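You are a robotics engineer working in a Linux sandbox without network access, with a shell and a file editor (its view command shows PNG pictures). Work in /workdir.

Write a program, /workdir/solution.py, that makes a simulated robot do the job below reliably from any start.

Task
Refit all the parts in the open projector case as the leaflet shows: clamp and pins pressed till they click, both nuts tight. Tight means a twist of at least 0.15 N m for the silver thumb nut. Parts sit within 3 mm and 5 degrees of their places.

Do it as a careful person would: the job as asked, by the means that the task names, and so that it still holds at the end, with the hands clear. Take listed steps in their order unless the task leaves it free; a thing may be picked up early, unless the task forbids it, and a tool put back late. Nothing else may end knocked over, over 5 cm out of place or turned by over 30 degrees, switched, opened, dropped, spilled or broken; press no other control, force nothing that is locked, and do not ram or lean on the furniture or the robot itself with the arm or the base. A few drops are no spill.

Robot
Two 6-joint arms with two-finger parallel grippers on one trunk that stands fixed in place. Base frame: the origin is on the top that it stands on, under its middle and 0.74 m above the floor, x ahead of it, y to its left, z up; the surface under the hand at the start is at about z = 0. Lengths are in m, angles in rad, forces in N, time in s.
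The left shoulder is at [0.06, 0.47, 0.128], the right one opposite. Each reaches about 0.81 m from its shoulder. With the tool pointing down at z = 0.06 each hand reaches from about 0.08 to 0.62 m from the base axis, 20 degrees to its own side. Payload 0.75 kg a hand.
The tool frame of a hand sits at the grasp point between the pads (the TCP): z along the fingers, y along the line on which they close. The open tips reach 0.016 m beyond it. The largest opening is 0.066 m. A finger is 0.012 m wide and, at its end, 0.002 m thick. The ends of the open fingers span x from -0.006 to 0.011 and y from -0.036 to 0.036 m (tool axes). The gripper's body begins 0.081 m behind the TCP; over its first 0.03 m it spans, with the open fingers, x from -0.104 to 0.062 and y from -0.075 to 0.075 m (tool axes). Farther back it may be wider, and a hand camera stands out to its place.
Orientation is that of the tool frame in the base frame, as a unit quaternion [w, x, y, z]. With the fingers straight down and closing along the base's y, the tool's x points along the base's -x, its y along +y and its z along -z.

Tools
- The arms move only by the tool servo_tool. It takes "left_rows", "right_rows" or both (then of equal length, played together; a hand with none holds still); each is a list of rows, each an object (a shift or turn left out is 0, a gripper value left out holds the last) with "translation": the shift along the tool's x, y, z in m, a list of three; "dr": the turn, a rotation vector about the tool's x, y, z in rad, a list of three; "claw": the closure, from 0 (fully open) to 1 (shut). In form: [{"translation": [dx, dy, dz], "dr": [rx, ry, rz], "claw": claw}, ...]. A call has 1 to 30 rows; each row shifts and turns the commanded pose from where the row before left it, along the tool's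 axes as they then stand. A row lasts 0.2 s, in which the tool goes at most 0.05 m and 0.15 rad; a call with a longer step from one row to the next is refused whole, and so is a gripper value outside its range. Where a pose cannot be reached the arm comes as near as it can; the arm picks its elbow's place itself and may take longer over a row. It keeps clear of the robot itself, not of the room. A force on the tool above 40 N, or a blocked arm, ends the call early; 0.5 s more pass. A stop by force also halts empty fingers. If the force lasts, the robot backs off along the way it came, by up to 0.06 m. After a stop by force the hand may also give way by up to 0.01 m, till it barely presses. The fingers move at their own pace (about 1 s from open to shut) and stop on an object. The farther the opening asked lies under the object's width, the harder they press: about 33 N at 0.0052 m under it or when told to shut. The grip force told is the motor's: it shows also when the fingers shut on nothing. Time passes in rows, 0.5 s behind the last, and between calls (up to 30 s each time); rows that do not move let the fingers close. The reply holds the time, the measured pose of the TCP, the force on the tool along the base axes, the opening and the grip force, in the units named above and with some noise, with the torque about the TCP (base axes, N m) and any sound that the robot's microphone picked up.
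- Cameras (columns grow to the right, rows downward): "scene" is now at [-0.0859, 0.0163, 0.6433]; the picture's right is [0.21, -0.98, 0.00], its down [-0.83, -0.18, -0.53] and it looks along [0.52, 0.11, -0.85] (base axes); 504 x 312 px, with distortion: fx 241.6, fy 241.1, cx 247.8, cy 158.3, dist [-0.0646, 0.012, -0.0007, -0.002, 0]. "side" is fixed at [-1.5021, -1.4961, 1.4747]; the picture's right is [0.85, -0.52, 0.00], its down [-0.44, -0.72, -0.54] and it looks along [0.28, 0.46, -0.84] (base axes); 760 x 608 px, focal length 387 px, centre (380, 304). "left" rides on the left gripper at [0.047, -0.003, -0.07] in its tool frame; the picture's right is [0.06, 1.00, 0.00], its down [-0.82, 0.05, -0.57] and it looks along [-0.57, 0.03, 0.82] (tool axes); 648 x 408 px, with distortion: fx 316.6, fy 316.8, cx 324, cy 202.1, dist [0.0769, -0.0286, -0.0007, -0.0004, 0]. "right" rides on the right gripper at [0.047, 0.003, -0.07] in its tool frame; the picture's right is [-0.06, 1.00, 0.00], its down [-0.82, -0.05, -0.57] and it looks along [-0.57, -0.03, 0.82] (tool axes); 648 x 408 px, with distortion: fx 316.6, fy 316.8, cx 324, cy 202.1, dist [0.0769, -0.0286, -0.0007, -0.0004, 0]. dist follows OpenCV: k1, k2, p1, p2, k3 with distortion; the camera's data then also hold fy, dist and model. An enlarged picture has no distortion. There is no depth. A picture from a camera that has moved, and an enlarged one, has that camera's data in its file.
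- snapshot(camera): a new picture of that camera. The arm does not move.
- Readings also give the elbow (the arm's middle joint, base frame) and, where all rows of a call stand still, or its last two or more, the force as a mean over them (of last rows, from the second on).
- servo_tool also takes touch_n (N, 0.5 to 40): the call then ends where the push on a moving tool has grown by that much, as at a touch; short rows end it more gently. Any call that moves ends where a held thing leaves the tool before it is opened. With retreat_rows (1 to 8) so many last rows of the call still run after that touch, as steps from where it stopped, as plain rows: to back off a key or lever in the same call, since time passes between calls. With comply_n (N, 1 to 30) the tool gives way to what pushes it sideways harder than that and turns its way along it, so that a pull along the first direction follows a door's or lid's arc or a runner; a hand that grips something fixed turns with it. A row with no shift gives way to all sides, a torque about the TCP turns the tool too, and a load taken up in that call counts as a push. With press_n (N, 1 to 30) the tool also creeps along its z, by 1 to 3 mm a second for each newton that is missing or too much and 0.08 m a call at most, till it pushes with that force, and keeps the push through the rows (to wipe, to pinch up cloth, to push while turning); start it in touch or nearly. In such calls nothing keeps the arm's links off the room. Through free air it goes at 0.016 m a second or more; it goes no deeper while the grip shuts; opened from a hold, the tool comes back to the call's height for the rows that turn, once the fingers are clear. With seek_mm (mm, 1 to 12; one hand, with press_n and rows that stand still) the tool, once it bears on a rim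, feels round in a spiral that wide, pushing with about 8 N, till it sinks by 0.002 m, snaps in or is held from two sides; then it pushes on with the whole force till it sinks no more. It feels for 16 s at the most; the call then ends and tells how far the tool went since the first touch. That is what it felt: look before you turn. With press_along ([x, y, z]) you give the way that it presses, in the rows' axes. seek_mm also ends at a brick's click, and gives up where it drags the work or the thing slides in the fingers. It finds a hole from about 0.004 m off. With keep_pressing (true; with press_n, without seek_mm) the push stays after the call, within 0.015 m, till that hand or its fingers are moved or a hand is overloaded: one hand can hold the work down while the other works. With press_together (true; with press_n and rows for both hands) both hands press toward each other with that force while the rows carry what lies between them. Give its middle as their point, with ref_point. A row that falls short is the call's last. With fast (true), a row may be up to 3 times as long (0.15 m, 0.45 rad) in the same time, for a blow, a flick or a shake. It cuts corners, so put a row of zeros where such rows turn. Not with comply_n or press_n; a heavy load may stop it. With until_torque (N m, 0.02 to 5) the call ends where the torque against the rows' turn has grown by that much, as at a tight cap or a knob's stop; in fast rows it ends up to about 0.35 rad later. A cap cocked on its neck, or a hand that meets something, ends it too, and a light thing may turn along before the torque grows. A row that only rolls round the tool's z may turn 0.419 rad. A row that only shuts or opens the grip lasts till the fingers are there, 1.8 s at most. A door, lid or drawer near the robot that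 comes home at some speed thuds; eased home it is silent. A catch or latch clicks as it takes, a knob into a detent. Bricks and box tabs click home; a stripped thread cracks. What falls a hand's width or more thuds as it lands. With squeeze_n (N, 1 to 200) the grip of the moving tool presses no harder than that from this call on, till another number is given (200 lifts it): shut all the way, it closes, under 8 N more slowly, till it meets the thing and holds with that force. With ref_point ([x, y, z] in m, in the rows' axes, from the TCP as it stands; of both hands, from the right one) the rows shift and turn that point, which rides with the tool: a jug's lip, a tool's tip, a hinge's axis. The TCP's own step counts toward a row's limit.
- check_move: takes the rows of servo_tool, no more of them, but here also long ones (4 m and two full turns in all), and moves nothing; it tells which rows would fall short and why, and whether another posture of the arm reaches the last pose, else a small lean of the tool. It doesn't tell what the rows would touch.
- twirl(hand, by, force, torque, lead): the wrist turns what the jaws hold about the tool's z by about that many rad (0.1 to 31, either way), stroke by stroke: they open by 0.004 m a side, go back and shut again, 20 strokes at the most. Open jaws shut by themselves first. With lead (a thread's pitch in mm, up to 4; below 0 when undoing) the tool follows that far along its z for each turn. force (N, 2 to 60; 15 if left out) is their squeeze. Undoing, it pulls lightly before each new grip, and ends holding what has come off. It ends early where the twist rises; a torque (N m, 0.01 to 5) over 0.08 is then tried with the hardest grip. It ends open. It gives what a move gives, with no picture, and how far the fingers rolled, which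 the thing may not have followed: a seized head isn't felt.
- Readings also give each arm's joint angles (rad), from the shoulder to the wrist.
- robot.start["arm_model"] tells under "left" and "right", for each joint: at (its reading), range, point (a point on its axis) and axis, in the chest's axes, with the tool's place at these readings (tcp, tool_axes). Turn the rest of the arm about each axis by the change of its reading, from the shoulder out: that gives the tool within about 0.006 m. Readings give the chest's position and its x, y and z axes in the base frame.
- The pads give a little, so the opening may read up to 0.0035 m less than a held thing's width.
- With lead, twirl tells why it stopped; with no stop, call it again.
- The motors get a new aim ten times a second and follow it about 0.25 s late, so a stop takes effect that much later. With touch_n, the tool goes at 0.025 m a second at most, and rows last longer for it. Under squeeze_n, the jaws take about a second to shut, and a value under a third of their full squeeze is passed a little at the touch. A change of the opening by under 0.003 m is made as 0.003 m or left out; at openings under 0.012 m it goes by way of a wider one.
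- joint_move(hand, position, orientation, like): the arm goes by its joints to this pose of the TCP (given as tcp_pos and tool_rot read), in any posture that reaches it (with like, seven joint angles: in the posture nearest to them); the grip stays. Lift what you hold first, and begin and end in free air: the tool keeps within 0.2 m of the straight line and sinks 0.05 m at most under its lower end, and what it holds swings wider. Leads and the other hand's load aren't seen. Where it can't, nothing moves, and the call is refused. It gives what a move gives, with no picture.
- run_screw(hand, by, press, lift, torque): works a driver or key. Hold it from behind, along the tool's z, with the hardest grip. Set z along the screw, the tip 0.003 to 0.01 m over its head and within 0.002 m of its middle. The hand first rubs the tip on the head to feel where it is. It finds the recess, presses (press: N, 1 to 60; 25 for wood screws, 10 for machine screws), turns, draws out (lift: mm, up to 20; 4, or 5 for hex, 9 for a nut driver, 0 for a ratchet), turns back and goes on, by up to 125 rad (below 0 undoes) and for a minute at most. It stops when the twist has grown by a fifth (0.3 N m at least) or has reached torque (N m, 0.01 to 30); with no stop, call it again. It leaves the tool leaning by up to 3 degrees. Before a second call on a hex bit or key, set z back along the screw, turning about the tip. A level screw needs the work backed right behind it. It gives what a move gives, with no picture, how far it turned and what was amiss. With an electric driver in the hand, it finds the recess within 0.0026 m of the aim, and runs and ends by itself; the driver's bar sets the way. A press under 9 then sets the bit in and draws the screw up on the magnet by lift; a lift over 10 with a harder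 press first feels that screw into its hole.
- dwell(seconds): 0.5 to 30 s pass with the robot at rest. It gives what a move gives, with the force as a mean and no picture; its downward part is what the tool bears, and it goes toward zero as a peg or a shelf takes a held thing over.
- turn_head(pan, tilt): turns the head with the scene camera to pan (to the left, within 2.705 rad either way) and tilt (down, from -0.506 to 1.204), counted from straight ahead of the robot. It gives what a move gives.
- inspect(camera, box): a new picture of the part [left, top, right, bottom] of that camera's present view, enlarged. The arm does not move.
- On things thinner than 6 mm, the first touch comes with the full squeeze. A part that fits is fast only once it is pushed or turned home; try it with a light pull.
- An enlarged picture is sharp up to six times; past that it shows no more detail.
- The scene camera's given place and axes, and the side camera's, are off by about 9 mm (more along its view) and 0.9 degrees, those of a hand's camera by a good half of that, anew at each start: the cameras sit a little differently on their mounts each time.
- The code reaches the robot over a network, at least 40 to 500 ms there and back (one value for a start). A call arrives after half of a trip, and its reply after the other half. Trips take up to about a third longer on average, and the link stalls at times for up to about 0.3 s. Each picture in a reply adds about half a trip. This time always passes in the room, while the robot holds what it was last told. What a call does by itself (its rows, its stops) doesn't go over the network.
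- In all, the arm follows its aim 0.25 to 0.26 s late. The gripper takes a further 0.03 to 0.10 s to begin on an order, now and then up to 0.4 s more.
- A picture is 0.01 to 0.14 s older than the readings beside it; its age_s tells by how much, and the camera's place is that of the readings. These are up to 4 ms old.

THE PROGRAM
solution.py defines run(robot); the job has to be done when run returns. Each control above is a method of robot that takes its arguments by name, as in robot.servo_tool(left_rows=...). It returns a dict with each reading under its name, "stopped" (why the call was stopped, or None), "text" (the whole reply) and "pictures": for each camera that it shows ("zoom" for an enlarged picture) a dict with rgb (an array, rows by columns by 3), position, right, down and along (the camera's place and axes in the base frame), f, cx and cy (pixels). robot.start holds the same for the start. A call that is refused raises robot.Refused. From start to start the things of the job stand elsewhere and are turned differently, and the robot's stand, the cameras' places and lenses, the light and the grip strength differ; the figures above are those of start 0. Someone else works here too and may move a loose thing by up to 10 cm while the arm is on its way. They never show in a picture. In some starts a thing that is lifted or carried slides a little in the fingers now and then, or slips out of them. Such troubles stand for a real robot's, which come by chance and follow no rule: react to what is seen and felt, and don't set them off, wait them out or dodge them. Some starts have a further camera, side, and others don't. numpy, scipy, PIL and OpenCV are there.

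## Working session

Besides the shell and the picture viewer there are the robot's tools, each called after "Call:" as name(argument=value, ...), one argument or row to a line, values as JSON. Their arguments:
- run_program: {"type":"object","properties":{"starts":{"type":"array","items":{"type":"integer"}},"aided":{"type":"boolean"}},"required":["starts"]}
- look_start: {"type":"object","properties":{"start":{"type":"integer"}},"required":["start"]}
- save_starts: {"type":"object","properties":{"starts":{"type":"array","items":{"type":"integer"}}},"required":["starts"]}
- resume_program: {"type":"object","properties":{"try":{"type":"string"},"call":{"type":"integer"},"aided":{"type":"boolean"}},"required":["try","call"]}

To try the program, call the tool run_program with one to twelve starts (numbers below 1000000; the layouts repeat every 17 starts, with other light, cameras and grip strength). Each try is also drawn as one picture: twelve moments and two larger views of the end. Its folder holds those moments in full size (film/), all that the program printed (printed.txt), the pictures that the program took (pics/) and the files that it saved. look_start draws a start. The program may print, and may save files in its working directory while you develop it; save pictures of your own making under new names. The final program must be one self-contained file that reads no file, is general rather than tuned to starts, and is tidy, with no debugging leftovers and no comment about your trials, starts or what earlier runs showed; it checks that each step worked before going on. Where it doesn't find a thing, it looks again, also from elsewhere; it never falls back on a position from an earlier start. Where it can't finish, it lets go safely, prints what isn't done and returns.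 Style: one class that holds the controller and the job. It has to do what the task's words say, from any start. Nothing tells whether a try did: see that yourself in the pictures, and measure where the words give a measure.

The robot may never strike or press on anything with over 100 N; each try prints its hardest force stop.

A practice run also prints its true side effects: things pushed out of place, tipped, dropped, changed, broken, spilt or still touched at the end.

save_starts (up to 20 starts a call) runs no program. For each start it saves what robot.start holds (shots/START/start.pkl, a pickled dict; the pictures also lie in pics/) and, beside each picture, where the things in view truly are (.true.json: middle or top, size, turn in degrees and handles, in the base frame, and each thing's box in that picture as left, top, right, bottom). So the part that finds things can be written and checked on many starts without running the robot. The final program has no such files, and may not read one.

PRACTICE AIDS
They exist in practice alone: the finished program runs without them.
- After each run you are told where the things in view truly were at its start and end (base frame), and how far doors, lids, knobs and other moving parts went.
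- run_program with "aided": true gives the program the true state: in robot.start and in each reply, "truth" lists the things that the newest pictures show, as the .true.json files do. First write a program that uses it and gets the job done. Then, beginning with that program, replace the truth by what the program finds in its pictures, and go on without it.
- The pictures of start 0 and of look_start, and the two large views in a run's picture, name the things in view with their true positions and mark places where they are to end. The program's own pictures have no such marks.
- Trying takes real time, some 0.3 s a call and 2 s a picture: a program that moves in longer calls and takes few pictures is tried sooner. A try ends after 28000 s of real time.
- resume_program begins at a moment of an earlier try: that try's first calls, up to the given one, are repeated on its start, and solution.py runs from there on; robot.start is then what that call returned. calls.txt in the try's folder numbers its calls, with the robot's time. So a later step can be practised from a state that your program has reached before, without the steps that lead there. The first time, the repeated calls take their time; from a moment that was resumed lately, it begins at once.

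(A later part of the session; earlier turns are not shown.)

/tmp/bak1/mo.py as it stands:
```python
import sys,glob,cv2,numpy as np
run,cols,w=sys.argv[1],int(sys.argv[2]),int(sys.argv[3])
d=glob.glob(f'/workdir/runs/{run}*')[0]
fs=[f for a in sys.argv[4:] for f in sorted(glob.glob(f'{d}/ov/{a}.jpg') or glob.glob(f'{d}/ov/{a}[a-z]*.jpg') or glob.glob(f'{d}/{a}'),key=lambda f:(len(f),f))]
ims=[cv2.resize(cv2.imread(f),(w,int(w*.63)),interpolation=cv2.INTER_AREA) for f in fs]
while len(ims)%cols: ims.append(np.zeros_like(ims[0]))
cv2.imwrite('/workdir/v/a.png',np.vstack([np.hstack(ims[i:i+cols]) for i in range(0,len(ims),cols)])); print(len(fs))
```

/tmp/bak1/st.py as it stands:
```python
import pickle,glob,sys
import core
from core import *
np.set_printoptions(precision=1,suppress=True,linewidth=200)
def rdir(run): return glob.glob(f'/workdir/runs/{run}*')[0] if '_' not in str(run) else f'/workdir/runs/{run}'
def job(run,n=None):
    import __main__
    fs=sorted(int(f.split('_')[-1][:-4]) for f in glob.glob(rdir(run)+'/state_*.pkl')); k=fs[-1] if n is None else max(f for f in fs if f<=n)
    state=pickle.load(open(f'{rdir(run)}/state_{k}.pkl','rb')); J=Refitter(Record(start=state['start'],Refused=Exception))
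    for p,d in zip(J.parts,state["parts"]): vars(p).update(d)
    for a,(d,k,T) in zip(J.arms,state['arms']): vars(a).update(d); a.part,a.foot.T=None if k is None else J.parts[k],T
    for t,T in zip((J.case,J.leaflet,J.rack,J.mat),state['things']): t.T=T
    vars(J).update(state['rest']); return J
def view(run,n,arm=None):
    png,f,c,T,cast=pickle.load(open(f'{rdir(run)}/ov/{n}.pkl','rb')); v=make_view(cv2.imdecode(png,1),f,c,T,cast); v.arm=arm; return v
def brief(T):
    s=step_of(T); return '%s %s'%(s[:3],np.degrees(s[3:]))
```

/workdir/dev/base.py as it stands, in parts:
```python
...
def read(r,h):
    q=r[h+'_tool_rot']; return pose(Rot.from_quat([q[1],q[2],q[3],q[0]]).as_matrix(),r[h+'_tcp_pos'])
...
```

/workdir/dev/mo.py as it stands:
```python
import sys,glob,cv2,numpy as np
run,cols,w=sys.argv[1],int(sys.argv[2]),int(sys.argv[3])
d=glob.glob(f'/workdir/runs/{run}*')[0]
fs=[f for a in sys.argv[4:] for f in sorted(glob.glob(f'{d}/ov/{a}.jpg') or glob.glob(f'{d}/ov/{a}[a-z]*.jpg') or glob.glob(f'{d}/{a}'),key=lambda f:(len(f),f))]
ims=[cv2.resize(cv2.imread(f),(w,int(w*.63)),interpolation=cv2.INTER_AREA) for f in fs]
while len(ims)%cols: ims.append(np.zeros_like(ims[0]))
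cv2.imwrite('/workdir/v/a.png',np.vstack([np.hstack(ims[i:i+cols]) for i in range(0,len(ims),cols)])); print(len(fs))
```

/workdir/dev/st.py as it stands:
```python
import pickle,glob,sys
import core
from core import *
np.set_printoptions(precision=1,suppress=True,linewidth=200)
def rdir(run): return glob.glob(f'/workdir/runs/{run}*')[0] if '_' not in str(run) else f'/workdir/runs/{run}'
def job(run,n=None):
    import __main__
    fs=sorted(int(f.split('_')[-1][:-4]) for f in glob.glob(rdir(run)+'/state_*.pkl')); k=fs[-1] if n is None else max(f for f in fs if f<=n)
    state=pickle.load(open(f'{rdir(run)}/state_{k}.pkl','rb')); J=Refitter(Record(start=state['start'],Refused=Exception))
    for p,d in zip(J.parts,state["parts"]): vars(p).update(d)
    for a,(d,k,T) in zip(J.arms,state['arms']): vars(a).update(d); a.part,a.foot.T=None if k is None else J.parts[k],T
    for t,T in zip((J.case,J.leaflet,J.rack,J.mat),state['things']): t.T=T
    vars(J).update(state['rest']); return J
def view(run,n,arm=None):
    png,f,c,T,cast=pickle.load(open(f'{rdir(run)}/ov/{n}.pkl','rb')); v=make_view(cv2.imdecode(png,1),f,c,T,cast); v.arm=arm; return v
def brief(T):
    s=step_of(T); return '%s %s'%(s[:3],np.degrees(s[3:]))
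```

```bash
cd /workdir/dev; export OMP_NUM_THREADS=1 OPENBLAS_NUM_THREADS=1; python mo.py 034_start30 3 560 1002load0 1008load0 1012load0 1036load0 1012load1; grep -n "def look_at_load" -A90 job*.py | head -170
```

```text
5
job4.py:27:    def look_at_load(self, arm, case=None):
job4.py-28-        """Measures how a part sits in the hand, with the hand's camera and the scene camera. It is taken to have
job4.py-29-        kept still, or else to have slid without turning, unless the pictures clearly say otherwise."""
job4.py-30-        part, tool = arm.part, tool_at(arm, arm.q)
job4.py-31-        model, T = part.kind.model, tool @ arm.hold
job4.py-32-        views = [self.hand_view(arm, apply(T, model.corners)), self.scene_view(apply(T, model.corners))]
job4.py-33-        views[1].doubt = 1.5
job4.py-34-        if case is not None:
job4.py-35-            views[1].T, views[1].doubt = case @ inverse(self.case.T) @ views[1].T, 0.6
job4.py-36-        unders = [self.drawing(view, [part]) for view in views]
job4.py-37-
job4.py-38-        def refined(start, mm, degrees, reaches):
job4.py-39-            A = adjoint(inverse(start) @ tool @ shift(*TIP))
job4.py-40-            return fit(views, model, start, A @ spread(mm, degrees) @ A.T, reaches, unders, rough=0.25)
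job4.py-41-
job4.py-42-        firm = refined(T, (0.6, 0.4, 0.6), (1, 1, 0.7), (12, 6, 4))
job4.py-43-        slid = max((refined(shift(0, 0, -drop) @ T, (2.5, 0.5, 2.5), (1, 1.2, 0.7), (24, 14, 8, 5, 4))
job4.py-44-                    for drop in (1, 5)), key=lambda f: f.score)
job4.py-45-        turned = refined(T, (4, 0.5, 4), (2, 10, 1.5), (24, 14, 8, 5, 4))
job4.py-46-        for angles in (range(-48, 49, 12), range(60, 301, 15)):
job4.py-47-            if max(firm.score, slid.score, turned.score) < (0.55 if 0 in angles else 0.45):
job4.py-48-                slips = [shift(0, 0, -drop) @ tool @ shift(*TIP) @ turn('y', a) @ shift(*-TIP) @ arm.hold
job4.py-49-                         for drop in (0, 4) for a in angles]
job4.py-50-                turned = max([turned] + [refined(slip, (4, 0.5, 4), (2, 10, 1.5), (24, 12, 6, 4)) for slip in slips],
job4.py-51-                             key=lambda f: f.score * min(1, f.count / max(firm.count, 1)) ** 0.5)
job4.py-52-        found = max((firm, 0), (slid, 0.015), (turned, 0.05), key=lambda pair: pair[0].score - pair[1])[0]
job4.py-53-        arm.hold, part.T = inverse(tool) @ found.T, found.T
job4.py-54-
job4.py-55-    def confirm(self, arm, part, point):
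job4.py-56-        """Makes sure that a part, and that point of it, are still about where they were."""
job4.py-57-        before = apply(part.T, point)
job4.py-58-        if not self.look_at(arm, part, 3, 5):
job4.py-59-            self.doubt(part)
job4.py-60-            raise Trouble(f'the {part.name} is not where it was')
job4.py-61-        if np.linalg.norm(apply(part.T, point) - before) > 12:
job4.py-62-            raise Trouble(f'the {part.name} has moved')
job4.py-63-
job4.py-64-    def close_in(self, part, step):
job4.py-65-        """Brings the open hand around a part, looking on the way, and shuts it."""
job4.py-66-        arm, grasp = step.arm, step.grasp
job4.py-67-        part.T = step.P
job4.py-68-        for back in (22, 8):
job4.py-69-            self.confirm(arm, part, grasp.middle)
job4.py-70-            self.settle(arm, part.T @ grasp.T @ shift(0, 0, -back), 1.2, pace=12)
job4.py-71-        self.slide(arm, part.T @ grasp.T, 4, free=False)
job4.py-72-        short = self.miss(arm, part.T @ grasp.T)[2]
job4.py-73-        if abs(short) > 2:
job4.py-74-            self.slide(arm, shift(0, 0, 0.8 * short) @ part.T @ grasp.T, 4, free=False)
job4.py-75-        self.servo(arm, [{'claw': 1.0}])
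job4.py-76-        self.servo(arm, [{}, {}])
job4.py-77-        if not max(grasp.width - 4.5, 0.6) < arm.gap < grasp.width + 3:
job4.py-78-            grasp.cost += 3
job4.py-79-            self.open_to(arm, step.gap)
job4.py-80-            self.slide(arm, part.T @ grasp.T @ shift(0, 0, -HOVER), 12)
job4.py-81-            self.doubt(part)
job4.py-82-            raise Trouble(f'the fingers did not get the {part.name}')
job4.py-83-        hold = inverse(tool_at(arm, arm.q)) @ part.T
job4.py-84-        middle, axis = apply(hold, grasp.middle), hold[:3, :3] @ grasp.axis
job4.py-85-        square = pose(rotation_of(np.cross(axis, Y) * np.sign(axis[1])))
job4.py-86-        arm.part, arm.width, arm.grip, arm.mishaps = part, grasp.width, arm.gap, 0
job4.py-87-        arm.hold = shift(*middle * (1, 0, 1)) @ square @ shift(*-middle) @ hold
job4.py-88-
job4.py-89-    def forget(self, part):
job4.py-90-        part.T, part.done, part.pending = None, False, None
job4.py-91-
job4.py-92-    def doubt(self, part, strongly=True):
job4.py-93-        """Notes that a loose part may not be where it seemed to be."""
job4.py-94-        if all(arm.part is not part for arm in self.arms):
job4.py-95-            self.phantoms += [(part.kind, apply(part.T, part.kind.model.middle))] * bool(strongly)
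job4.py-96-            self.forget(part)
job4.py-97-
job4.py-98-    def pick_up(self, part, step):
job4.py-99-        arm = step.arm
job4.py-100-        self.park(self.other(arm))
job4.py-101-        self.open_to(arm, step.gap)
job4.py-102-        self.travel(arm, self.reach(arm, step.T @ shift(0, 0, -HOVER), margin=0))
job4.py-103-        self.close_in(part, step)
job4.py-104-        low = tool_at(arm, arm.q)
job4.py-105-        if self.slide(arm, shift(0, 0, HOVER) @ low, 12)[f'{arm.hand}_ft_force'][2] < -10:
job4.py-106-            self.regain_track(arm)
job4.py-107-            self.slide(arm, low, 5, free=False)
job4.py-108-            self.let_go(arm, step.gap, low @ shift(0, 0, -HOVER))
job4.py-109-            self.doubt(part)
job4.py-110-            raise Trouble(f'what the fingers got is too heavy for the {part.name}')
job4.py-111-        self.check_grip(arm)
job4.py-112-        self.look_at_load(arm)
job4.py-113-
job4.py-114-    def holds(self, arm):
job4.py-115-        return arm.gap > max(arm.grip - 2.5, 0.6 * arm.grip)
job4.py-116-
job4.py-117-    def check_grip(self, arm):
```

View /workdir/v/a.png

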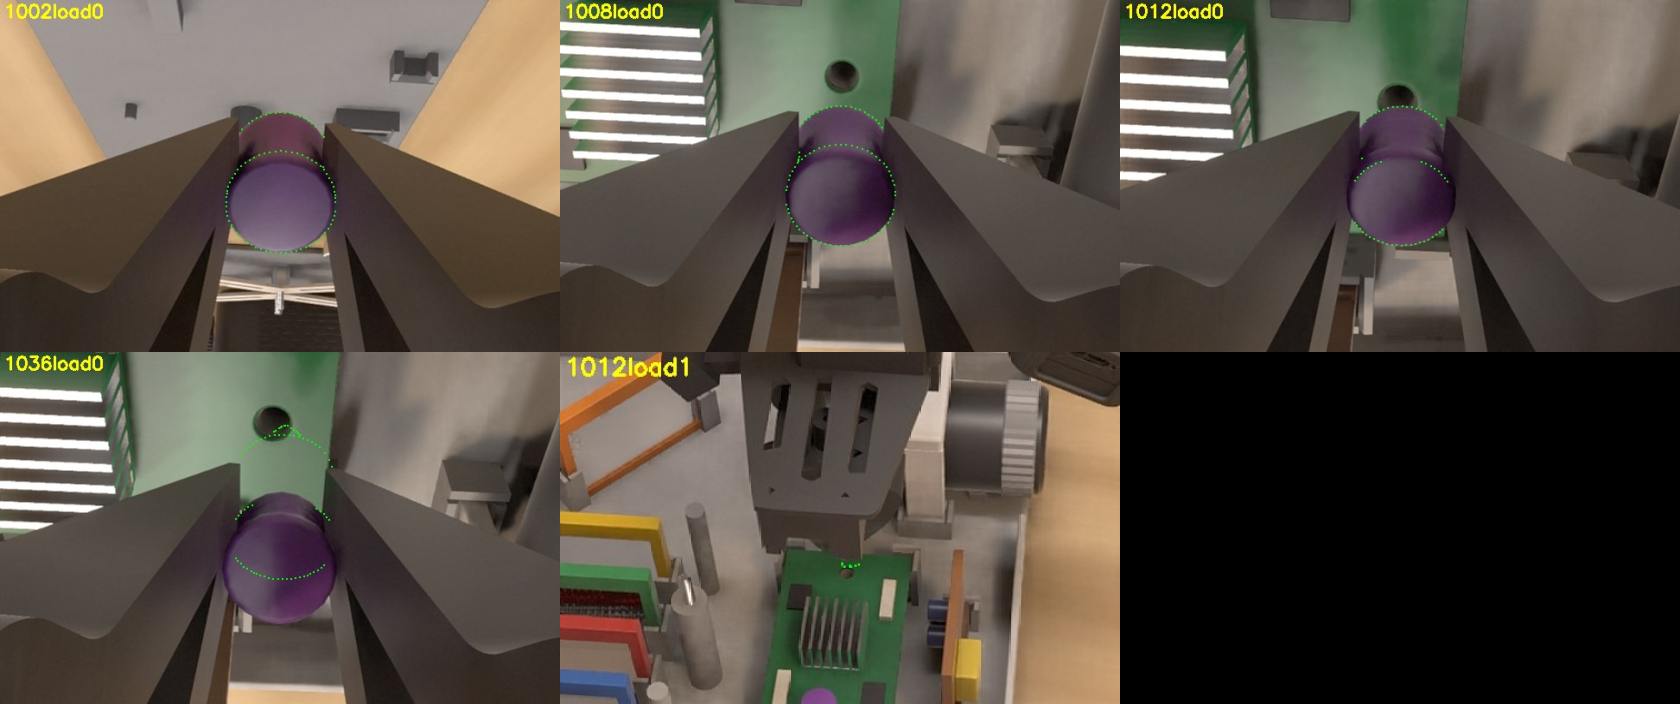

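```bash
cd /workdir/dev; sed -n 114,520p job4.py
```

```text
    def holds(self, arm):
        return arm.gap > max(arm.grip - 2.5, 0.6 * arm.grip)

    def check_grip(self, arm):
        if not self.holds(arm):
            raise Trouble(f'the {arm.part.name} has slipped out')

    def let_go(self, arm, gap, away, **options):
        """Opens the hand and draws it back to the pose `away`."""
        arm.part = None
        self.open_to(arm, gap)
        self.slide(arm, away, 10, early=1, **options)

    def put_down(self, part, step):
        arm = step.arm
        self.park(self.other(arm))
        self.travel(arm, self.reach(arm, shift(0, 0, step.lift) @ step.T, margin=0))
        self.check_grip(arm)
        self.look_at_load(arm)
        T = step.P @ inverse(arm.hold)
        if arm.mishaps:
            self.settle(arm, shift(0, 0, 30) @ T, 1.5, pace=12)
            self.touch_down(arm, T)
        else:
            self.settle(arm, shift(0, 0, 7) @ T, 1.5, pace=12)
            self.slide(arm, shift(0, 0, -1.5) @ T, 3, free=False)
        self.let_go(arm, step.gap + 6, shift(0, 0, step.lift) @ T)
        part.T = step.P
        if not self.look_at(arm, part, 2, 4):
            self.forget(part)

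    def touch_down(self, arm, T):
        """Lowers the tool over T in short steps till it sinks no more."""
        heights = [np.inf] * 3
        while len(heights) < 30 and not heights[-3] - heights[-1] < 1.5:
            heights.append(-self.miss(arm, T)[2])
            self.slide(arm, shift(0, 0, heights[-1] - 4) @ T, 4, free=False)

    def shift_aside(self, part, step):
        arm, middle, before = step.arm, part.kind.model.middle, part.T
        self.park(self.other(arm))
        self.open_to(arm, 40)
        self.travel(arm, self.reach(arm, step.over @ step.T, margin=0))
        self.confirm(arm, part, middle)
        off = shift(*apply(part.T, middle) - apply(before, middle))
        self.open_to(arm, step.gap)
        self.slide(arm, step.over @ off @ step.start, 10, early=1)
        self.settle(arm, shift(0, 0, 3) @ off @ step.start, 3)
        self.forget(part)
        self.open_to(arm, 0)
        self.slide(arm, off @ step.end, 4, free=False, early=1)
        self.let_go(arm, step.gap, step.over @ off @ step.end, free=False)

    def hand_over(self, part, step):
        taker, giver = step.arm, self.other(step.arm)
        self.park(taker)
        self.travel(giver, self.reach(giver, step.giving, margin=0))
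        self.check_grip(giver)
        before = giver.hold
        self.look_at_load(giver)
        giver.hold = giver.hold @ inverse(step.giving @ before) @ step.P
        step.P = part.T = tool_at(giver, giver.q) @ giver.hold
        hover = self.reach(taker, step.P @ step.grasp.T @ shift(0, 0, -HOVER), margin=0)
        if hover is None or angle(step.P @ step.grasp.T, step.T) > 12:
            raise Trouble(f'the {part.name} has turned in the fingers')
        self.open_to(taker, step.gap)
        self.travel(taker, hover)
        self.close_in(part, step)
        self.let_go(giver, step.release, tool_at(giver, giver.q) @ shift(0, 0, -HOVER))
        self.park(giver)
        self.check_grip(taker)
        self.look_at_load(taker)

    # ------------------------------------------------------------ fitting a part in

    def take_aim(self, arm, step):
        """Measures the case and the held part. Gives the tool's pose with the part in its place."""
        self.check_grip(arm)
        case = self.sight_case(self.hand_view(arm))
        self.look_at_load(arm, case)
        place = step.P if case is None else case @ inverse(self.case.T) @ step.P
        return place @ inverse(arm.hold)

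    def fit_in(self, part, step):
        arm, kind = step.arm, part.kind
        self.park(self.other(arm))
        self.travel(arm, self.reach(arm, shift(0, 0, step.lift) @ step.T, margin=0))
        T = self.take_aim(arm, step)
        if angle(T, step.T) > 6 or np.linalg.norm(T[:3, 3] - step.T[:3, 3]) > 8:
            return
        foot = apply(arm.hold, kind.model.middle * (1, 1, 0) + kind.model.corners.min(0) * Z)
        self.settle(arm, shift(0, 0, kind.entry + 9) @ T, 1.0, foot, 10)
        for _ in range(3):
            T, self.heard = self.take_aim(arm, step), ''
            self.settle(arm, shift(0, 0, kind.entry + 3) @ T, 0.7, foot, 3)
            if self.insert(arm, T, kind, foot):
                break
            self.slide(arm, shift(0, 0, kind.entry + 9) @ T, 5)
        else:
            arm.mishaps += 1
            self.slide(arm, shift(0, 0, step.lift) @ T, 10)
            raise Trouble(f'the {part.name} does not go in')
        arm.part, part.T, home = None, step.P, -2 < self.miss(arm, T, foot)[2] < 3
        if kind.fixing == 'thread':
            step.action, part.pending = self.screw_down, step
        else:
            part.done = True
            self.let_go(arm, step.gap, shift(0, 0, step.lift) @ tool_at(arm, arm.q))
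            if not kind.fixing or (kind.fixing == 'friction' and not home and not self.push_in(arm, part)):
                self.check_place(arm, part)

    def insert(self, arm, T, kind, foot):
        """Tells whether the held part went in, with a click if it is of that kind."""
        try:
            if not self.lower(arm, T, kind, foot):
                return False
            if kind.fixing in ('click', 'friction'):
                self.press_home(arm, T, foot, kind)
        except Trouble:
            if not (kind.fixing == 'click' and self.clicked()):
                raise
        return kind.fixing != 'click' or self.clicked()

    def lower(self, arm, T, kind, foot):
        """Feels the held part into its guides with a light push, and shifts it about where it sticks too early.
        Tells whether it went in."""
        lowest, stuck, lead, centre, drift, aside = np.inf, 0, 3.2, np.zeros(3), np.zeros(3), np.zeros(3)
        for _ in range(70):
            place = -self.miss(arm, T, foot)
            if place[2] < lowest - 0.7:
                centre = place * (1, 1, 0) if stuck > 2 else centre
                lowest, stuck = place[2], 0
            else:
                stuck += 1
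            inside = place[2] < (kind.entry - 2.5 if kind.fixing else 2.5)
            if self.clicked() or place[2] < -1.5 or (inside and stuck > 1) or stuck > 22:
                return inside or self.clicked()
            drift = np.clip(drift + 0.4 * (place - centre - aside) * (1, 1, 0), -1.5, 1.5)
            aside = 0.62 * np.sqrt(max(stuck - 1, 0)) * np.array([np.cos(0.9 * stuck), np.sin(0.9 * stuck), 0])
            reply = self.slide(arm, shift(*centre + aside - drift + (place[2] - lead) * Z) @ T, 3, free=False, early=1)
            push, sunk = reply[f'{arm.hand}_ft_force'][2], place[2] + self.miss(arm, T, foot)[2]
            lead = np.clip(lead + 0.7 * (push < 3.5 and sunk < 1) - 0.7 * (push > 7 or sunk > 2.5), 3.2, 6)
        return False

    def press_home(self, arm, T, point, kind):
        """Presses down, harder whenever the tool sinks no more, till there is a click or the push is at its limit.
        Gives how high the tool then stands above T."""
        force, push, height = 6, 0, -self.miss(arm, T, point)[2]
        with suppress(Overload):
            while force < 34 and height > -6 and not self.clicked() \
                    and push < (33 if kind.fixing == 'click' or height > 1.5 else 22):
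                push = self.bear_down(arm, T, force, point)[f'{arm.hand}_ft_force'][2]
                before, height = height, -self.miss(arm, T, point)[2]
                force += (4 if push < 20 else 2) * (before - height < 0.8)
            self.bear_down(arm, T, 0, point)
        return -self.miss(arm, T, point)[2]

    def push_in(self, arm, part):
        """Pushes on the top of a part that sits tight in its guides, with the shut fingertips. Tells whether it
        then stands as low as it should."""
        case, hover = self.sight_case(self.hand_view(arm)), tool_at(arm, arm.q)
        top = apply((self.case.T if case is None else case) @ part.place, part.kind.model.corners.max(0) * Z)
        corners = self.finger.model.corners * (1, 0, 1)
        heights = apply(hover, corners)[:, 2]
        tip = corners[heights < heights.min() + 1].mean(0)
        T, self.heard = shift(*top - apply(hover, tip)) @ hover, ''
        self.open_to(arm, 0)
        self.settle(arm, shift(0, 0, 8) @ T, 0.8, tip)
        height = self.press_home(arm, T, tip, part.kind)
        self.slide(arm, hover, 10, early=1)
        self.open_to(arm, 40)
        return abs(height) < 2.5

    def clicked(self):
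        return 'snap' in self.heard or 'click' in self.heard

    def screw_down(self, part, step):
        """Runs a nut that sits on its stud down the thread, stroke by stroke, and tightens it well over
        the need. If that is in doubt, or comes sooner than the thread lets expect, a second grip has to show it too."""
        arm, limit, tight = step.arm, 0.1, 0
        self.open_to(arm, step.gap + 2)
        if np.linalg.norm(self.miss(arm, step.T)) > 30:
            self.park(self.other(arm))
            self.travel(arm, self.reach(arm, shift(0, 0, step.lift) @ step.T, margin=0))
        for stroke in range(20):
            if not tight:
                self.grip_nut(part, step)
                if stroke == 0:
                    self.bear_down(arm, tool_at(arm, arm.q), 0.5, TIP * Z)
                by = 2.7 - arm.q[5] * arm.signs[5]
                if not self.roll(arm, by, 0.2 if stroke < 6 else 0.1, until_torque=limit)['stopped']:
                    continue
            self.grip_nut(part, step)
            part.twist = self.tighten(arm)
            tight = tight + 1 + (stroke > 5 and part.twist > 0.25) if part.twist > 0.2 else 0
            limit += 0.02 * (not tight)
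            if tight > 1:
                break
        part.done, part.pending = tight > 1, None if tight > 1 else step
        self.let_go(arm, step.gap, shift(0, 0, step.lift) @ tool_at(arm, arm.q))
        if not part.done:
            raise Trouble(f'the {part.name} does not get tight')

    def grip_nut(self, part, step):
        """Turns the open hand back, centres it on a nut that sits on its stud, and shuts it."""
        arm, place = step.arm, self.case.T @ part.place

        def centred():
            upright = levelled(tool_at(arm, arm.q) @ DOWN, 0) @ DOWN
            return pose(upright[:3, :3], np.r_[part.T[:2, 3], place[2, 3] + TIP[2] + 10])

        def on_stud():
            part.T = shift(*part.T[:2, 3], place[2, 3] + 3)
            return self.look_at(arm, part, 3, 1.5) and np.linalg.norm((part.T - place)[:2, 3]) < 10

        self.open_to(arm, step.gap + 2)
        miss = self.miss(arm, centred(), TIP * Z)
        if np.hypot(*miss[:2]) > 3.5 and miss[2] > -12:
            self.settle(arm, centred(), 2, TIP * Z)
        self.roll(arm, -2.7 - arm.q[5] * arm.signs[5], 0.41)
        if not on_stud():
            part.T = place
        self.settle(arm, centred(), 0.8, TIP * Z)
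        self.relax(arm)
        self.servo(arm, [{'claw': 1.0}])
        if not 20 < arm.gap < 28:
            self.let_go(arm, step.gap + 10, shift(0, 0, step.lift) @ tool_at(arm, arm.q))
            if not on_stud():
                self.forget(part)
            raise Trouble(f'the fingers did not get the {part.name}')

    def tighten(self, arm):
        """Turns a nut on slowly while it stays between the pads. Gives the twist that it has borne."""
        start, gap, twists, most = tool_at(arm, arm.q), arm.gap, [0.0] * 2, 0.0
        while len(twists) < 32 and most < 0.25 and arm.gap > gap - 0.8 \
                and np.linalg.norm(self.miss(arm, start, TIP * Z)) < 2.5:
            twists.append(self.roll(arm, 0.022, 0.03)[f'{arm.hand}_moment'] @ -tool_at(arm, arm.q)[:3, 2])
            most = max(most, np.mean(twists[-3:]))
        return most

    def check_place(self, arm, part):
        """Makes sure, with the hand's camera and the scene camera, that a part sits in its place."""
        case = self.sight_case(self.hand_view(arm))
        case, model = self.case.T if case is None else case, part.kind.model
        corners = apply(part.T, model.corners)
        views = [self.hand_view(arm, corners), self.scene_view(corners)]
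        views[0].T, views[0].doubt, views[1].doubt = self.case.T @ inverse(case) @ views[0].T, 0.5, 0.6
        unders = [self.drawing(view, [part]) for view in views]

        def refined(start, mm, degrees, reaches):
            covariance = upright_spread(start, mm, degrees, model.middle)
            return fit(views, model, start, covariance, reaches, unders, rough=0.25)

        firm = refined(part.T, (0.5, 0.5, 0.3), 1, (8, 5, 4))
        fits = [refined(shift(0, 0, up) @ part.T, 3, 6, (24, 14, 8, 5, 4)) for up in (4, part.kind.entry)]
        fits = [found for found in fits if (apply(found.T, model.middle) - apply(part.T, model.middle))[2] > 1]
        loose = max(fits + [refined(part.T, (3, 3, 0.3), (1, 1, 6), (24, 14, 8, 5, 4))], key=lambda f: f.score)
        found = loose if loose.score > firm.score + 0.04 else firm
        off = np.linalg.norm(apply(found.T, model.middle) - apply(part.T, model.middle))
        lean = np.degrees(np.arccos(np.clip(found.T[:3, 2] @ part.T[:3, 2], -1, 1)))
        tilt = lean if part.kind.round else angle(found.T, part.T)
        if found.score < 0.35:
            self.forget(part)
        elif off > 2.7 or tilt > 4.5:
            part.T, part.done = found.T, False

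    # ------------------------------------------------------------ looking again

    def track_case(self, view):
        """Follows the case, and the parts in it, if it has been moved."""
        fitted = [part for part in self.parts if part.done or part.pending]
        found = judge(view, self.case.model, self.case.T, spread((3, 3, 0.1), (0.02, 0.02, 1)),
                      self.drawing(view, [self.case]), (10, 5, 3))
        if found.score < 0.45:
            under = self.drawing(view, [self.case, *fitted])
            near = np.linalg.norm(ground_of(view) - self.case.T[:3, 3], axis=-1) < 300
            found = max([found] + find_board(view, self.case.model, FLOOR, near, under), key=lambda f: f.score)
        move = levelled(found.T, FLOOR) @ inverse(self.case.T)
        corners = apply(self.case.T, self.case.model.corners)
        if found.score > 0.4 and np.abs(apply(move, corners) - corners).max() > 1.0:
            for thing in (self.case, *fitted):
                thing.T = move @ thing.T

    def look_round(self, wanted):
        """Checks all that the scene camera sees, and searches ever harder till the wanted parts are found."""
        for arm in self.arms:
            self.park(arm)
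        view = self.whole_view()
        self.track_case(view)
        for part in self.parts:
            if part.T is not None and not part.done and not part.pending:
                model = part.kind.model
                found = judge(view, model, part.T, spread(2, 3), self.drawing(view, [part]), (6, 4, 3))
                moved_by = np.linalg.norm(apply(found.T, model.middle) - apply(part.T, model.middle))
                if found.share > 0.5 and (found.quality < 0.3 or moved_by > 2.5):
                    self.forget(part)

        def missing():
            for part, twin in itertools.combinations(self.parts, 2):
                if part.kind is twin.kind and part.T is None and not twin.done:
                    part.T, twin.T = twin.T, None
            return any(part.T is None for part in wanted)

        self.find_parts(view, self.parts, 2)
        for arm in self.arms:
            for q in self.lookouts(arm, view) if missing() else ():
                self.travel(arm, q)
                self.find_parts(self.hand_view(arm), self.parts, 2)
                if not missing():
                    break
            self.park(arm)
        if missing():
            self.phantoms.clear()
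            self.find_parts(view, wanted, 3)
        self.mark_strange(view)

    def lookouts(self, arm, overview):
        """Joint readings from which a hand's camera sees its side of the table, first what the scene camera misses."""
        grid = np.array(list(itertools.product(range(40, 760, 30), range(-440, 720, 30), [5])), float)
        grid = grid[self.on_table(grid, 20) & (grid[:, 1] * np.sign(arm.shoulder[1]) > -60)]
        drawn, uv = self.drawing(overview), pixels(overview, grid)
        u, v = np.clip(uv, 0, overview.size - 1).astype(int).T
        worth = 1 + 8.0 * ((drawn.face[v, u] > 0) | (np.abs(uv - np.c_[u, v]).max(1) > 1))
        points, options = self.obstacles(arm=self.other(arm)), []
        for _ in range(3000):
            q = self.viewpoint(arm, grid[self.random.integers(len(grid))], (240, 340), 40)
            if q is not None and len(options) < 80 and self.room(arm, q, arm.gap, points, 50) >= 50:
                p = apply(inverse(tool_at(arm, q) @ mount_of(arm)), grid)
                framed = (np.abs(p[:, 0]) < 0.8 * p[:, 2]) & (np.abs(p[:, 1] + 0.3 * p[:, 2]) < 0.26 * p[:, 2])
                options.append((q, framed & (np.linalg.norm(p, axis=1) < 430)))
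        for _ in range(min(10, len(options))):
            q, seen = max(options, key=lambda option: worth[option[1]].sum())
            worth[seen] *= 0.15
            yield q

    # ------------------------------------------------------------ the job

    def get_ready(self):
        for arm in self.arms[::-1]:
            if tool_at(arm, arm.q)[2, 3] < 190:
                self.slide(arm, shift(0, 0, 200 - tool_at(arm, arm.q)[2, 3]) @ tool_at(arm, arm.q), 30)
            self.park(arm)
        if self.case.T is None:
            self.survey()
        for arm in self.arms[::-1]:
            self.calibrate_arm(arm)
        if any(part.T is None for part in self.parts):
            self.look_round(self.parts)
        return True

    def regroup(self):
        """After a trouble: notes a lost part, and takes the hands out of tight places."""
        for arm in self.arms:
            self.servo(arm, [{}])
            arm.mishaps += 1
            if arm.part and not self.holds(arm):
                part, arm.part = arm.part, None
                if self.other(arm).part is not part:
                    self.forget(part)
            T, points = tool_at(arm, arm.q), self.obstacles(arm=self.other(arm))
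            if self.room(arm, arm.q, arm.gap, points, 10, load=True) < 10:
                ways = [shift(0, 0, 45) @ T] + ([] if arm.part else [T @ shift(0, 0, -45)])
                ways = [(self.room(arm, q, arm.gap, points, 30, load=True), k) for k, way in enumerate(ways)
                        for q in [self.reach(arm, way, arm.q, 0)] if q is not None]
                if ways:
                    self.slide(arm, T @ shift(0, 0, -45) if max(ways)[1] else shift(0, 0, 45) @ T, 8, early=1)

    def advance(self, part):
        """Takes the next step with a part."""
        if part.done:
            return True
        if part.T is None:
            self.look_round([part])
        if part.T is None:
            raise Trouble(f'the {part.name} is not to be found')
        self.track_case(self.scene_view(apply(self.case.T, self.case.model.corners)))
        step = part.pending or self.plan(part)
        if step is None:
            self.doubt(part, part.quality < 0.5)
            raise Trouble(f'there is no way to bring the {part.name} to its place')
        step.action(part, step)
        return part.done

    def withdraw(self):
        """Puts down what the hands still hold, and takes them out of the way."""
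        for arm in self.arms:
            step = arm.part and self.shedding(arm, self.obstacles([arm.part]))
            if step:
                self.put_down(arm.part, step)
        for arm in self.arms:
            self.park(arm)
        return True

    def persist(self, action, patience):
        """Repeats an action till it tells that it is done. Tells whether it came to that."""
        troubled = False
        for _ in range(3 * patience):
            try:
                if troubled:
                    self.regroup()
                troubled = False
                if action():
                    return True
            except (Trouble, ValueError, self.robot.Refused) as trouble:
                self.complain(trouble)
                troubled, patience = True, patience - 1
                if not patience:
```

```bash
cd /workdir/dev; cat t64.py; cat trace.txt | head -120; sed -n 1,26p job4.py; sed -n 520,560p job4.py
```

```text
from st import *
import re
def pin_model(profile,cos,sides=32):
    m=build(lathe(profile,(94,46,98),sides=sides),0.7)
    m.sharp=(m.normals[m.sides[:,0]]*m.normals[m.sides[:,1]]).sum(1)<cos
    return m
old=[(1, -10), (2.4, -7.6), (2.4, 0), (7, 0), (7, 2), (6, 3), (6, 12), (7, 13), (7, 14.6), (6.6, 15)]
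new=[(1, -10), (2.4, -7.6), (2.4, 0), (7, 0), (7, 2), (6, 3), (6, 12), (7, 13), (6.9, 14.9)]
models={'sil':pin_model(old,.5)}
for d in sorted(glob.glob('/workdir/runs/02[68]_*')+glob.glob('/workdir/runs/03[12]_*')):
    run=d.split('/')[-1]; L=open(d+'/trace.txt').read().splitlines()
    for i,l in enumerate(L):
        m=re.match(r"(\d+) \d+ PLAN (first|second) pin \('fit_in', '(\w+)'",l)
        if not m: continue
        n=int(m[1]); ll=[x for x in L[i-4:i] if ' load ' in x]
        if not ll or int(ll[-1].split()[0])!=n-1: continue
        nums=[float(x) for x in re.findall(r'-?\d+\.\d*',ll[-1].split('load')[1])]
        J=job(run,n); arm=J.arms[m[3]=='right']; part=arm.part
        D=nudge(np.r_[nums[1:4],np.radians(nums[4:7])])
        before=inverse(shift(*TIP)@D@inverse(shift(*TIP)))@arm.hold
        out=f'{run:12}{n:5} ax {before[:3,2]*57.3}'
        for k,mod in models.items():
            part.kind.model=mod; arm.hold=before; part.T=tool_at(arm,arm.q)@before
            J.hand_view=lambda a,p=None: view(run,n-2,arm); J.scene_view=lambda p: view(run,n-1)
            s=J.look_at_load(arm); e=step_of(inverse(shift(*TIP))@arm.hold@inverse(before)@shift(*TIP))
            out+=' | %s %.2f x%5.1f z%5.1f a%5.1f'%(k,s,e[0],e[2],np.degrees(e[4]))
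        print(out,flush=True)
# ================================================================ development wrapper
import pickle, time, traceback, os
np.set_printoptions(precision=1, suppress=True, linewidth=200)
LOG = open('trace.txt', 'w', buffering=1)
JOINTS = open('joints.txt', 'w', buffering=1)
os.makedirs('ov', exist_ok=True)


class Proxy:
    def __init__(self, robot, start, n):
        self.real, self.start, self.n, self.Refused, self.truth, self.t = robot, start, n, robot.Refused, {}, 0

    def __getattr__(self, name):
        def call(**kw):
            try:
                r = getattr(self.real, name)(**kw)
            except self.Refused as e:
                say('REFUSED', name, str(e)[:200])
                raise
            finally:
                self.n += 1
            self.t = r.get('time_s', self.t)
            for t in r.get('truth', []):
                self.truth[t['name']] = t
            if name != 'inspect':
                self.last = r
                rows = kw.get('left_rows') or kw.get('right_rows')
                hand = kw.get('hand') or ('left' if 'left_rows' in kw else 'right')
                rest = {k: v for k, v in kw.items() if k not in ('left_rows', 'right_rows', 'position', 'orientation', 'hand', 'like')}
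                words = [l for l in r['text'].splitlines() if l.split(':')[0] not in r and l.strip()]
                if hand + '_tcp_pos' in r:
                    say('  .', name[:5], hand[0], len(rows) if rows else '', rest or '', np.array(r[hand + '_tcp_pos']) * 1000, 'F', np.array(r[hand + '_ft_force']), 'Mz %.2f' % r[hand + '_moment'][2] if 'until_torque' in kw or abs(r[hand + '_moment'][2]) > .08 else '',
                        'gap %.1f' % (r[hand + '_finger_gap'] * 1000), 'g', r[hand + '_gripper_force'], r['stopped'] or '', ' | '.join(words)[:400],
                        {k: v for k, v in r.items() if 'sound' in k or 'heard' in k} or '')
            return r
        return call


def say(*a):
    print(P.n, '%.0f' % P.t, *[x for x in a if not (isinstance(x, str) and x == '')], file=LOG)


def brief(T):
    s = step_of(T)
    return '%s %s' % (s[:3], np.degrees(s[3:]))


def picture(view, shown, tag):
    im = (255 * (view.rgb / 255.) ** 0.7).astype(np.uint8)
    for (model, T, under), col in zip(shown, ((0, 255, 0), (255, 0, 255), (0, 200, 255))):
        for u in outline(view, model, T, under, gap=4).uv:
            x, y = np.round(u).astype(int)
            im[y:y + 2, x:x + 2] = col
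    cv2.putText(im, tag, (4, 20), 0, 0.7, (255, 255, 0), 2)
    cv2.imwrite(f'ov/{tag}.jpg', im[:, :, ::-1], [1, 88])


ARM = 'command errors covariance sightings sag sense adrift hold q gap width grip'.split()


class Traced(Refitter):
    def dump(self, tag):
        state = dict(start=self.robot.start, n=P.n, parts=[{k: v for k, v in vars(p).items() if k not in ('kind', 'place', 'name', 'pending')} for p in self.parts],
                     arms=[({k: v for k, v in vars(a).items() if k not in ('part', 'limbs', 'foot')}, a.part and self.parts.index(a.part), a.foot.T) for a in self.arms],
                     things=[t.T for t in (self.case, self.leaflet, self.rack, self.mat)],
                     rest={k: getattr(self, k) for k in ('walls', 'strange', 'scene', 'casts', 'phantoms') if k != 'phantoms'})
        pickle.dump(state, open(f'state_{P.n}.pkl', 'wb'))
        say('STATE', tag, *[np.round(a.friction / FRICTION, 1) for a in self.arms])

    def restore(self, state):
        for p, d in zip(self.parts, state['parts']):
            vars(p).update(d)
        for a, (d, k, T) in zip(self.arms, state['arms']):
            vars(a).update(d)
            a.command = d['command']
            a.part, a.foot.T = None if k is None else self.parts[k], T
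        for t, T in zip((self.case, self.leaflet, self.rack, self.mat), state['things']):
            t.T = T
        vars(self).update(state['rest'])

    def snap(self, *a):
        view = super().snap(*a)
        self.seen = getattr(self, 'seen', [])[-3:] + [view]
        pickle.dump((cv2.imencode('.png', view.rgb)[1], view.f, view.centre, view.T, view.cast), open(f'ov/{P.n}.pkl', 'wb'))
        return view

    def plan(self, part):
        self.dump(part.name)
        t = time.time()
        step = super().plan(part)
        say('PLAN', part.name, step and (step.action.__name__, step.arm.hand, 'cost %.1f' % getattr(step, 'cost', 0), 'tilt %.0f' % np.degrees(np.arccos(min(1, -step.T[2, 2]))), 'gap', getattr(step, 'gap', 0)), '%.0fs' % (time.time() - t))
        return step

    def sight_case(self, view):
        before = view.T
        case = super().sight_case(view)
        say('case', view.arm.hand[0], 'None' if case is None else 'cam moved %s rest %s' % (brief(inverse(before) @ view.T), brief(inverse(self.case.T) @ case)))
        picture(view, [(self.case.model, self.case.T if case is None else case, self.drawing(view, [self.case]))], f'{P.n}case')
        return case

    def sight_fingers(self, arm):
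        ok = super().sight_fingers(arm)
        say('fingers', arm.hand[0], ok, arm.errors[6:9], np.degrees(arm.errors[9:12]))
        view = self.seen[-1]
        view.T = mount_of(arm)
        picture(view, [(m, T, None) for m, T in self.fingers(np.eye(4), 60)], f'{P.n}fingers')
        return ok

    def look_at(self, arm, part, *a):
        before = part.T
        found = super().look_at(arm, part, *a)
        say('look', part.name, found, '%.2f' % part.quality, brief(inverse(before) @ part.T))
        view = self.seen[-1]
        picture(view, [(part.kind.model, part.T, self.drawing(view, [part]))], f'{P.n}look')
        return found

    def look_at_load(self, arm, *a):
        before, part = arm.hold, arm.part
        found = super().look_at_load(arm, *a)
        say('load %.2f' % found, brief(inverse(shift(*TIP)) @ arm.hold @ inverse(before) @ shift(*TIP)))

    # ------------------------------------------------------------ handling a part

    def look_at(self, arm, part, mm, degrees):
        """Measures a part that this arm does not hold with its camera. Tells whether it was there."""
        kind, T = part.kind, part.T
        view = self.hand_view(arm, apply(T, kind.model.corners))
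        under = self.drawing(view, [part])
        covariance = upright_spread(T, mm, degrees, kind.model.middle)
        found = judge(view, kind.model, T, covariance, under, (24, 14, 8, 5, 4))
        if found.quality < 0.55:
            middle = apply(T, kind.model.middle)
            rests = [shift(*middle) @ turn('z', a) @ shift(*-middle) @ T for a in range(-24, 25, 6)]
            tries = search(view, kind.model, rests, pixels(view, [middle]), 70, 1.0)
            found = max([found] + best_fits(view, kind.model, tries, under, 2, mm, degrees), key=lambda f: f.quality)
        lies = self.other(arm).part is not part and not part.done
        if lies and kind.oblong and abs(T[2, 0]) > 0.9:
            across = found.T @ shift(*kind.model.middle) @ turn('x', 90) @ shift(*-kind.model.middle)
            found = max(found, judge(view, kind.model, across, upright_spread(across, mm, degrees, kind.model.middle),
                                     under, (24, 14, 8, 5, 4)), key=lambda f: f.quality)
        part.quality = found.quality
        if found.quality < 0.33:
            return False
        part.T = (self.rested(view, kind, found, under) if lies else found).T
        return True

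                if not patience:
                    break
        return False

    def complain(self, trouble):
        print(f'Trouble: {trouble}.')

    def work(self):
        if self.persist(self.get_ready, 3):
            for part in self.parts:
                if not self.persist(partial(self.advance, part), 8):
                    break
        self.persist(self.withdraw, 3)
        undone = [part.name for part in self.parts if not part.done]
        if undone:
            print(f'Not fitted: {", ".join(undone)}.')
        else:
            twists = ' and '.join(f'{part.twist:.2f}' for part in self.parts if part.kind.fixing == 'thread')
            print(f'All parts are fitted. The clamp and the pins have clicked; the nuts bore {twists} N m.')


def run(robot):
    Refitter(robot).work()
```

```bash
cd /workdir; ls -d */ | head -50; for r in tries/03[234]*; do grep -h "load" $r/printed.txt | head -3; break; done; cat dev/sum.sh dev/tr.sh
```

```text
dev/
pics/
runs/
shots/
start0/
v/
#!/bin/bash
# short account of a run: one line a part
for d in /workdir/runs/$1*; do echo "== $(basename $d)"; python - $d/trace.txt <<'PY'
import sys,re
line=''; odd=False
for l in open(sys.argv[1]):
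    w=l.split()
    if len(w)<3: continue
    if w[2]=='PLAN':
        m=re.search(r"\('(\w+)', '(\w)",l); line+=' %s:%s'%(w[0],dict(pick_up='p',put_down='d',hand_over='h',fit_in='f',push_in='u').get(m[1],m[1])+m[2].upper() if m else 'NONE')
    elif w[2]=='PLACED':
        m=re.search(r'PLACED (.*) (True|False) \[(.*)\]',l); sc,off,tilt=map(float,m[3].split(',')); ok=m[2]=='True'
        if odd or not ok or off>1.2 or tilt>2.5 or sc<.45 or len(sys.argv)>2: print(line,'->',m[1],'' if ok else 'NOT IN',m[3])
        line=''; odd=False
    elif w[2] in('TROUBLE','LOOK','LOOKED','CASE','REFUSED','NOTE') or 'Error' in l or 'Trouble:' in l: line+=' ['+' '.join(w[:1]+w[2:])[:110]+']'; odd=True
print(line,'| end',l.split()[:2])
PY
done
#!/bin/bash
# tr.sh RUN FROM TO : compact trace
awk -v a=$2 -v b=$3 '$1>=a && $1<=b' /workdir/runs/$1/trace.txt | grep -v "STATE" | sed 's/\. servo //; s/cam moved.*rest//; s/\[ */[/g; s/  */ /g; s/ g [0-9.]*//' | awk '{if($3=="miss"||$3=="bear"){$1="";$2="";sub(/deg.*/,"");printf " |%s", $0} else {$2=""; printf "\n%s", $0}}' | cut -c1-${4:-130}; echogrep: tries/03[234]*/printed.txt: No such file or directory
```

```bash
cd /workdir/dev; cat st.py; python - <<'E'
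import glob,re
for d in sorted(glob.glob('/workdir/runs/03[234]_*')):
    L=open(d+'/trace.txt').read().splitlines()
    cur=None
    out=[]
    for l in L:
        m=re.match(r"(\d+) \d+ PLAN (.*?) \(",l)
        if m: cur=m[2]
        if ' load ' in l:
            nums=[float(x) for x in re.findall(r'-?\d+\.\d*',l.split('load')[1])]
            if max(map(abs,nums[4:7]))>4 or max(map(abs,nums[1:4]))>3: out.append(f'   {l.split()[0]} {cur} {nums}')
    print(d[-12:]); print('\n'.join(out))
E
```

```text
import pickle,glob,sys
import core
from core import *
np.set_printoptions(precision=1,suppress=True,linewidth=200)
def rdir(run): return glob.glob(f'/workdir/runs/{run}*')[0] if '_' not in str(run) else f'/workdir/runs/{run}'
def job(run,n=None):
    import __main__
    fs=sorted(int(f.split('_')[-1][:-4]) for f in glob.glob(rdir(run)+'/state_*.pkl')); k=fs[-1] if n is None else max(f for f in fs if f<=n)
    state=pickle.load(open(f'{rdir(run)}/state_{k}.pkl','rb')); J=Refitter(Record(start=state['start'],Refused=Exception))
    for p,d in zip(J.parts,state["parts"]): vars(p).update(d)
    for a,(d,k,T) in zip(J.arms,state['arms']): vars(a).update(d); a.part,a.foot.T=None if k is None else J.parts[k],T
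    for t,T in zip((J.case,J.leaflet,J.rack,J.mat),state['things']): t.T=T
    vars(J).update(state['rest']); return J
def view(run,n,arm=None):
    png,f,c,T,cast=pickle.load(open(f'{rdir(run)}/ov/{n}.pkl','rb')); v=make_view(cv2.imdecode(png,1),f,c,T,cast); v.arm=arm; return v
def brief(T):
    s=step_of(T); return '%s %s'%(s[:3],np.degrees(s[3:]))
s/032_start7
   1271 cover [0.81, -2.0, -0.1, 5.5, 0.0, -0.2, 0.1]
/033_start17
   449 mirror [0.74, -0.0, -0.0, 6.5, 0.3, 0.5, -0.0]
   550 fan [0.68, -0.3, 0.2, -2.2, -1.6, -5.0, -0.3]
   663 power board [0.77, -1.8, -0.2, 3.2, 0.7, 0.2, 0.0]
/033_start18
   268 red glass [0.66, -0.3, -0.1, 9.0, 0.7, 0.5, 0.4]
   365 green panel [0.57, -4.4, -0.1, 4.4, -0.4, 7.2, -0.2]
   822 first speaker [0.6, 0.2, 0.0, 3.8, 0.4, -0.4, -0.0]
/033_start20
   853 second speaker [0.54, 0.4, -0.1, -0.3, 0.7, 7.6, -0.5]
   858 second speaker [0.61, -0.3, 0.1, -1.1, 0.6, -4.3, -0.3]
/033_start21
   864 second speaker [0.51, 0.2, -0.0, -1.8, -2.0, 4.4, 1.4]
/034_start23
   179 blue lens [0.63, -3.1, -0.4, 8.4, 1.3, 6.4, -0.2]
   235 red glass [0.78, -1.9, -0.0, 3.7, 0.6, 0.0, 0.4]
/034_start28

/034_start30
   226 red glass [0.65, 0.3, 0.1, 3.3, -0.5, -0.5, -0.5]
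   389 mirror [0.83, 1.6, -0.1, 3.3, 0.9, 0.7, 0.2]
   456 clamp [0.77, 0.2, 0.1, -9.4, -0.7, 0.1, -0.2]
   1012 second pin [0.61, -2.0, 0.1, 4.3, 0.0, 9.9, -0.1]
   1036 second pin [0.31, 2.9, 0.1, -0.7, -0.2, 8.7, -0.0]
   1053 second pin [0.32, -0.5, -0.1, -4.3, -0.2, -21.2, 0.0]
   1077 second pin [0.44, -0.1, 0.1, -3.5, 0.3, 26.1, -0.0]
/034_start32
   430 yellow lens [0.7, -0.8, 0.1, 3.8, -0.3, 0.1, -0.3]
   683 fan [0.78, 1.3, 0.2, 14.6, -1.0, -26.9, 0.6]
   889 first speaker [0.47, 0.7, -0.2, -3.1, 3.6, 0.6, -0.1]
```

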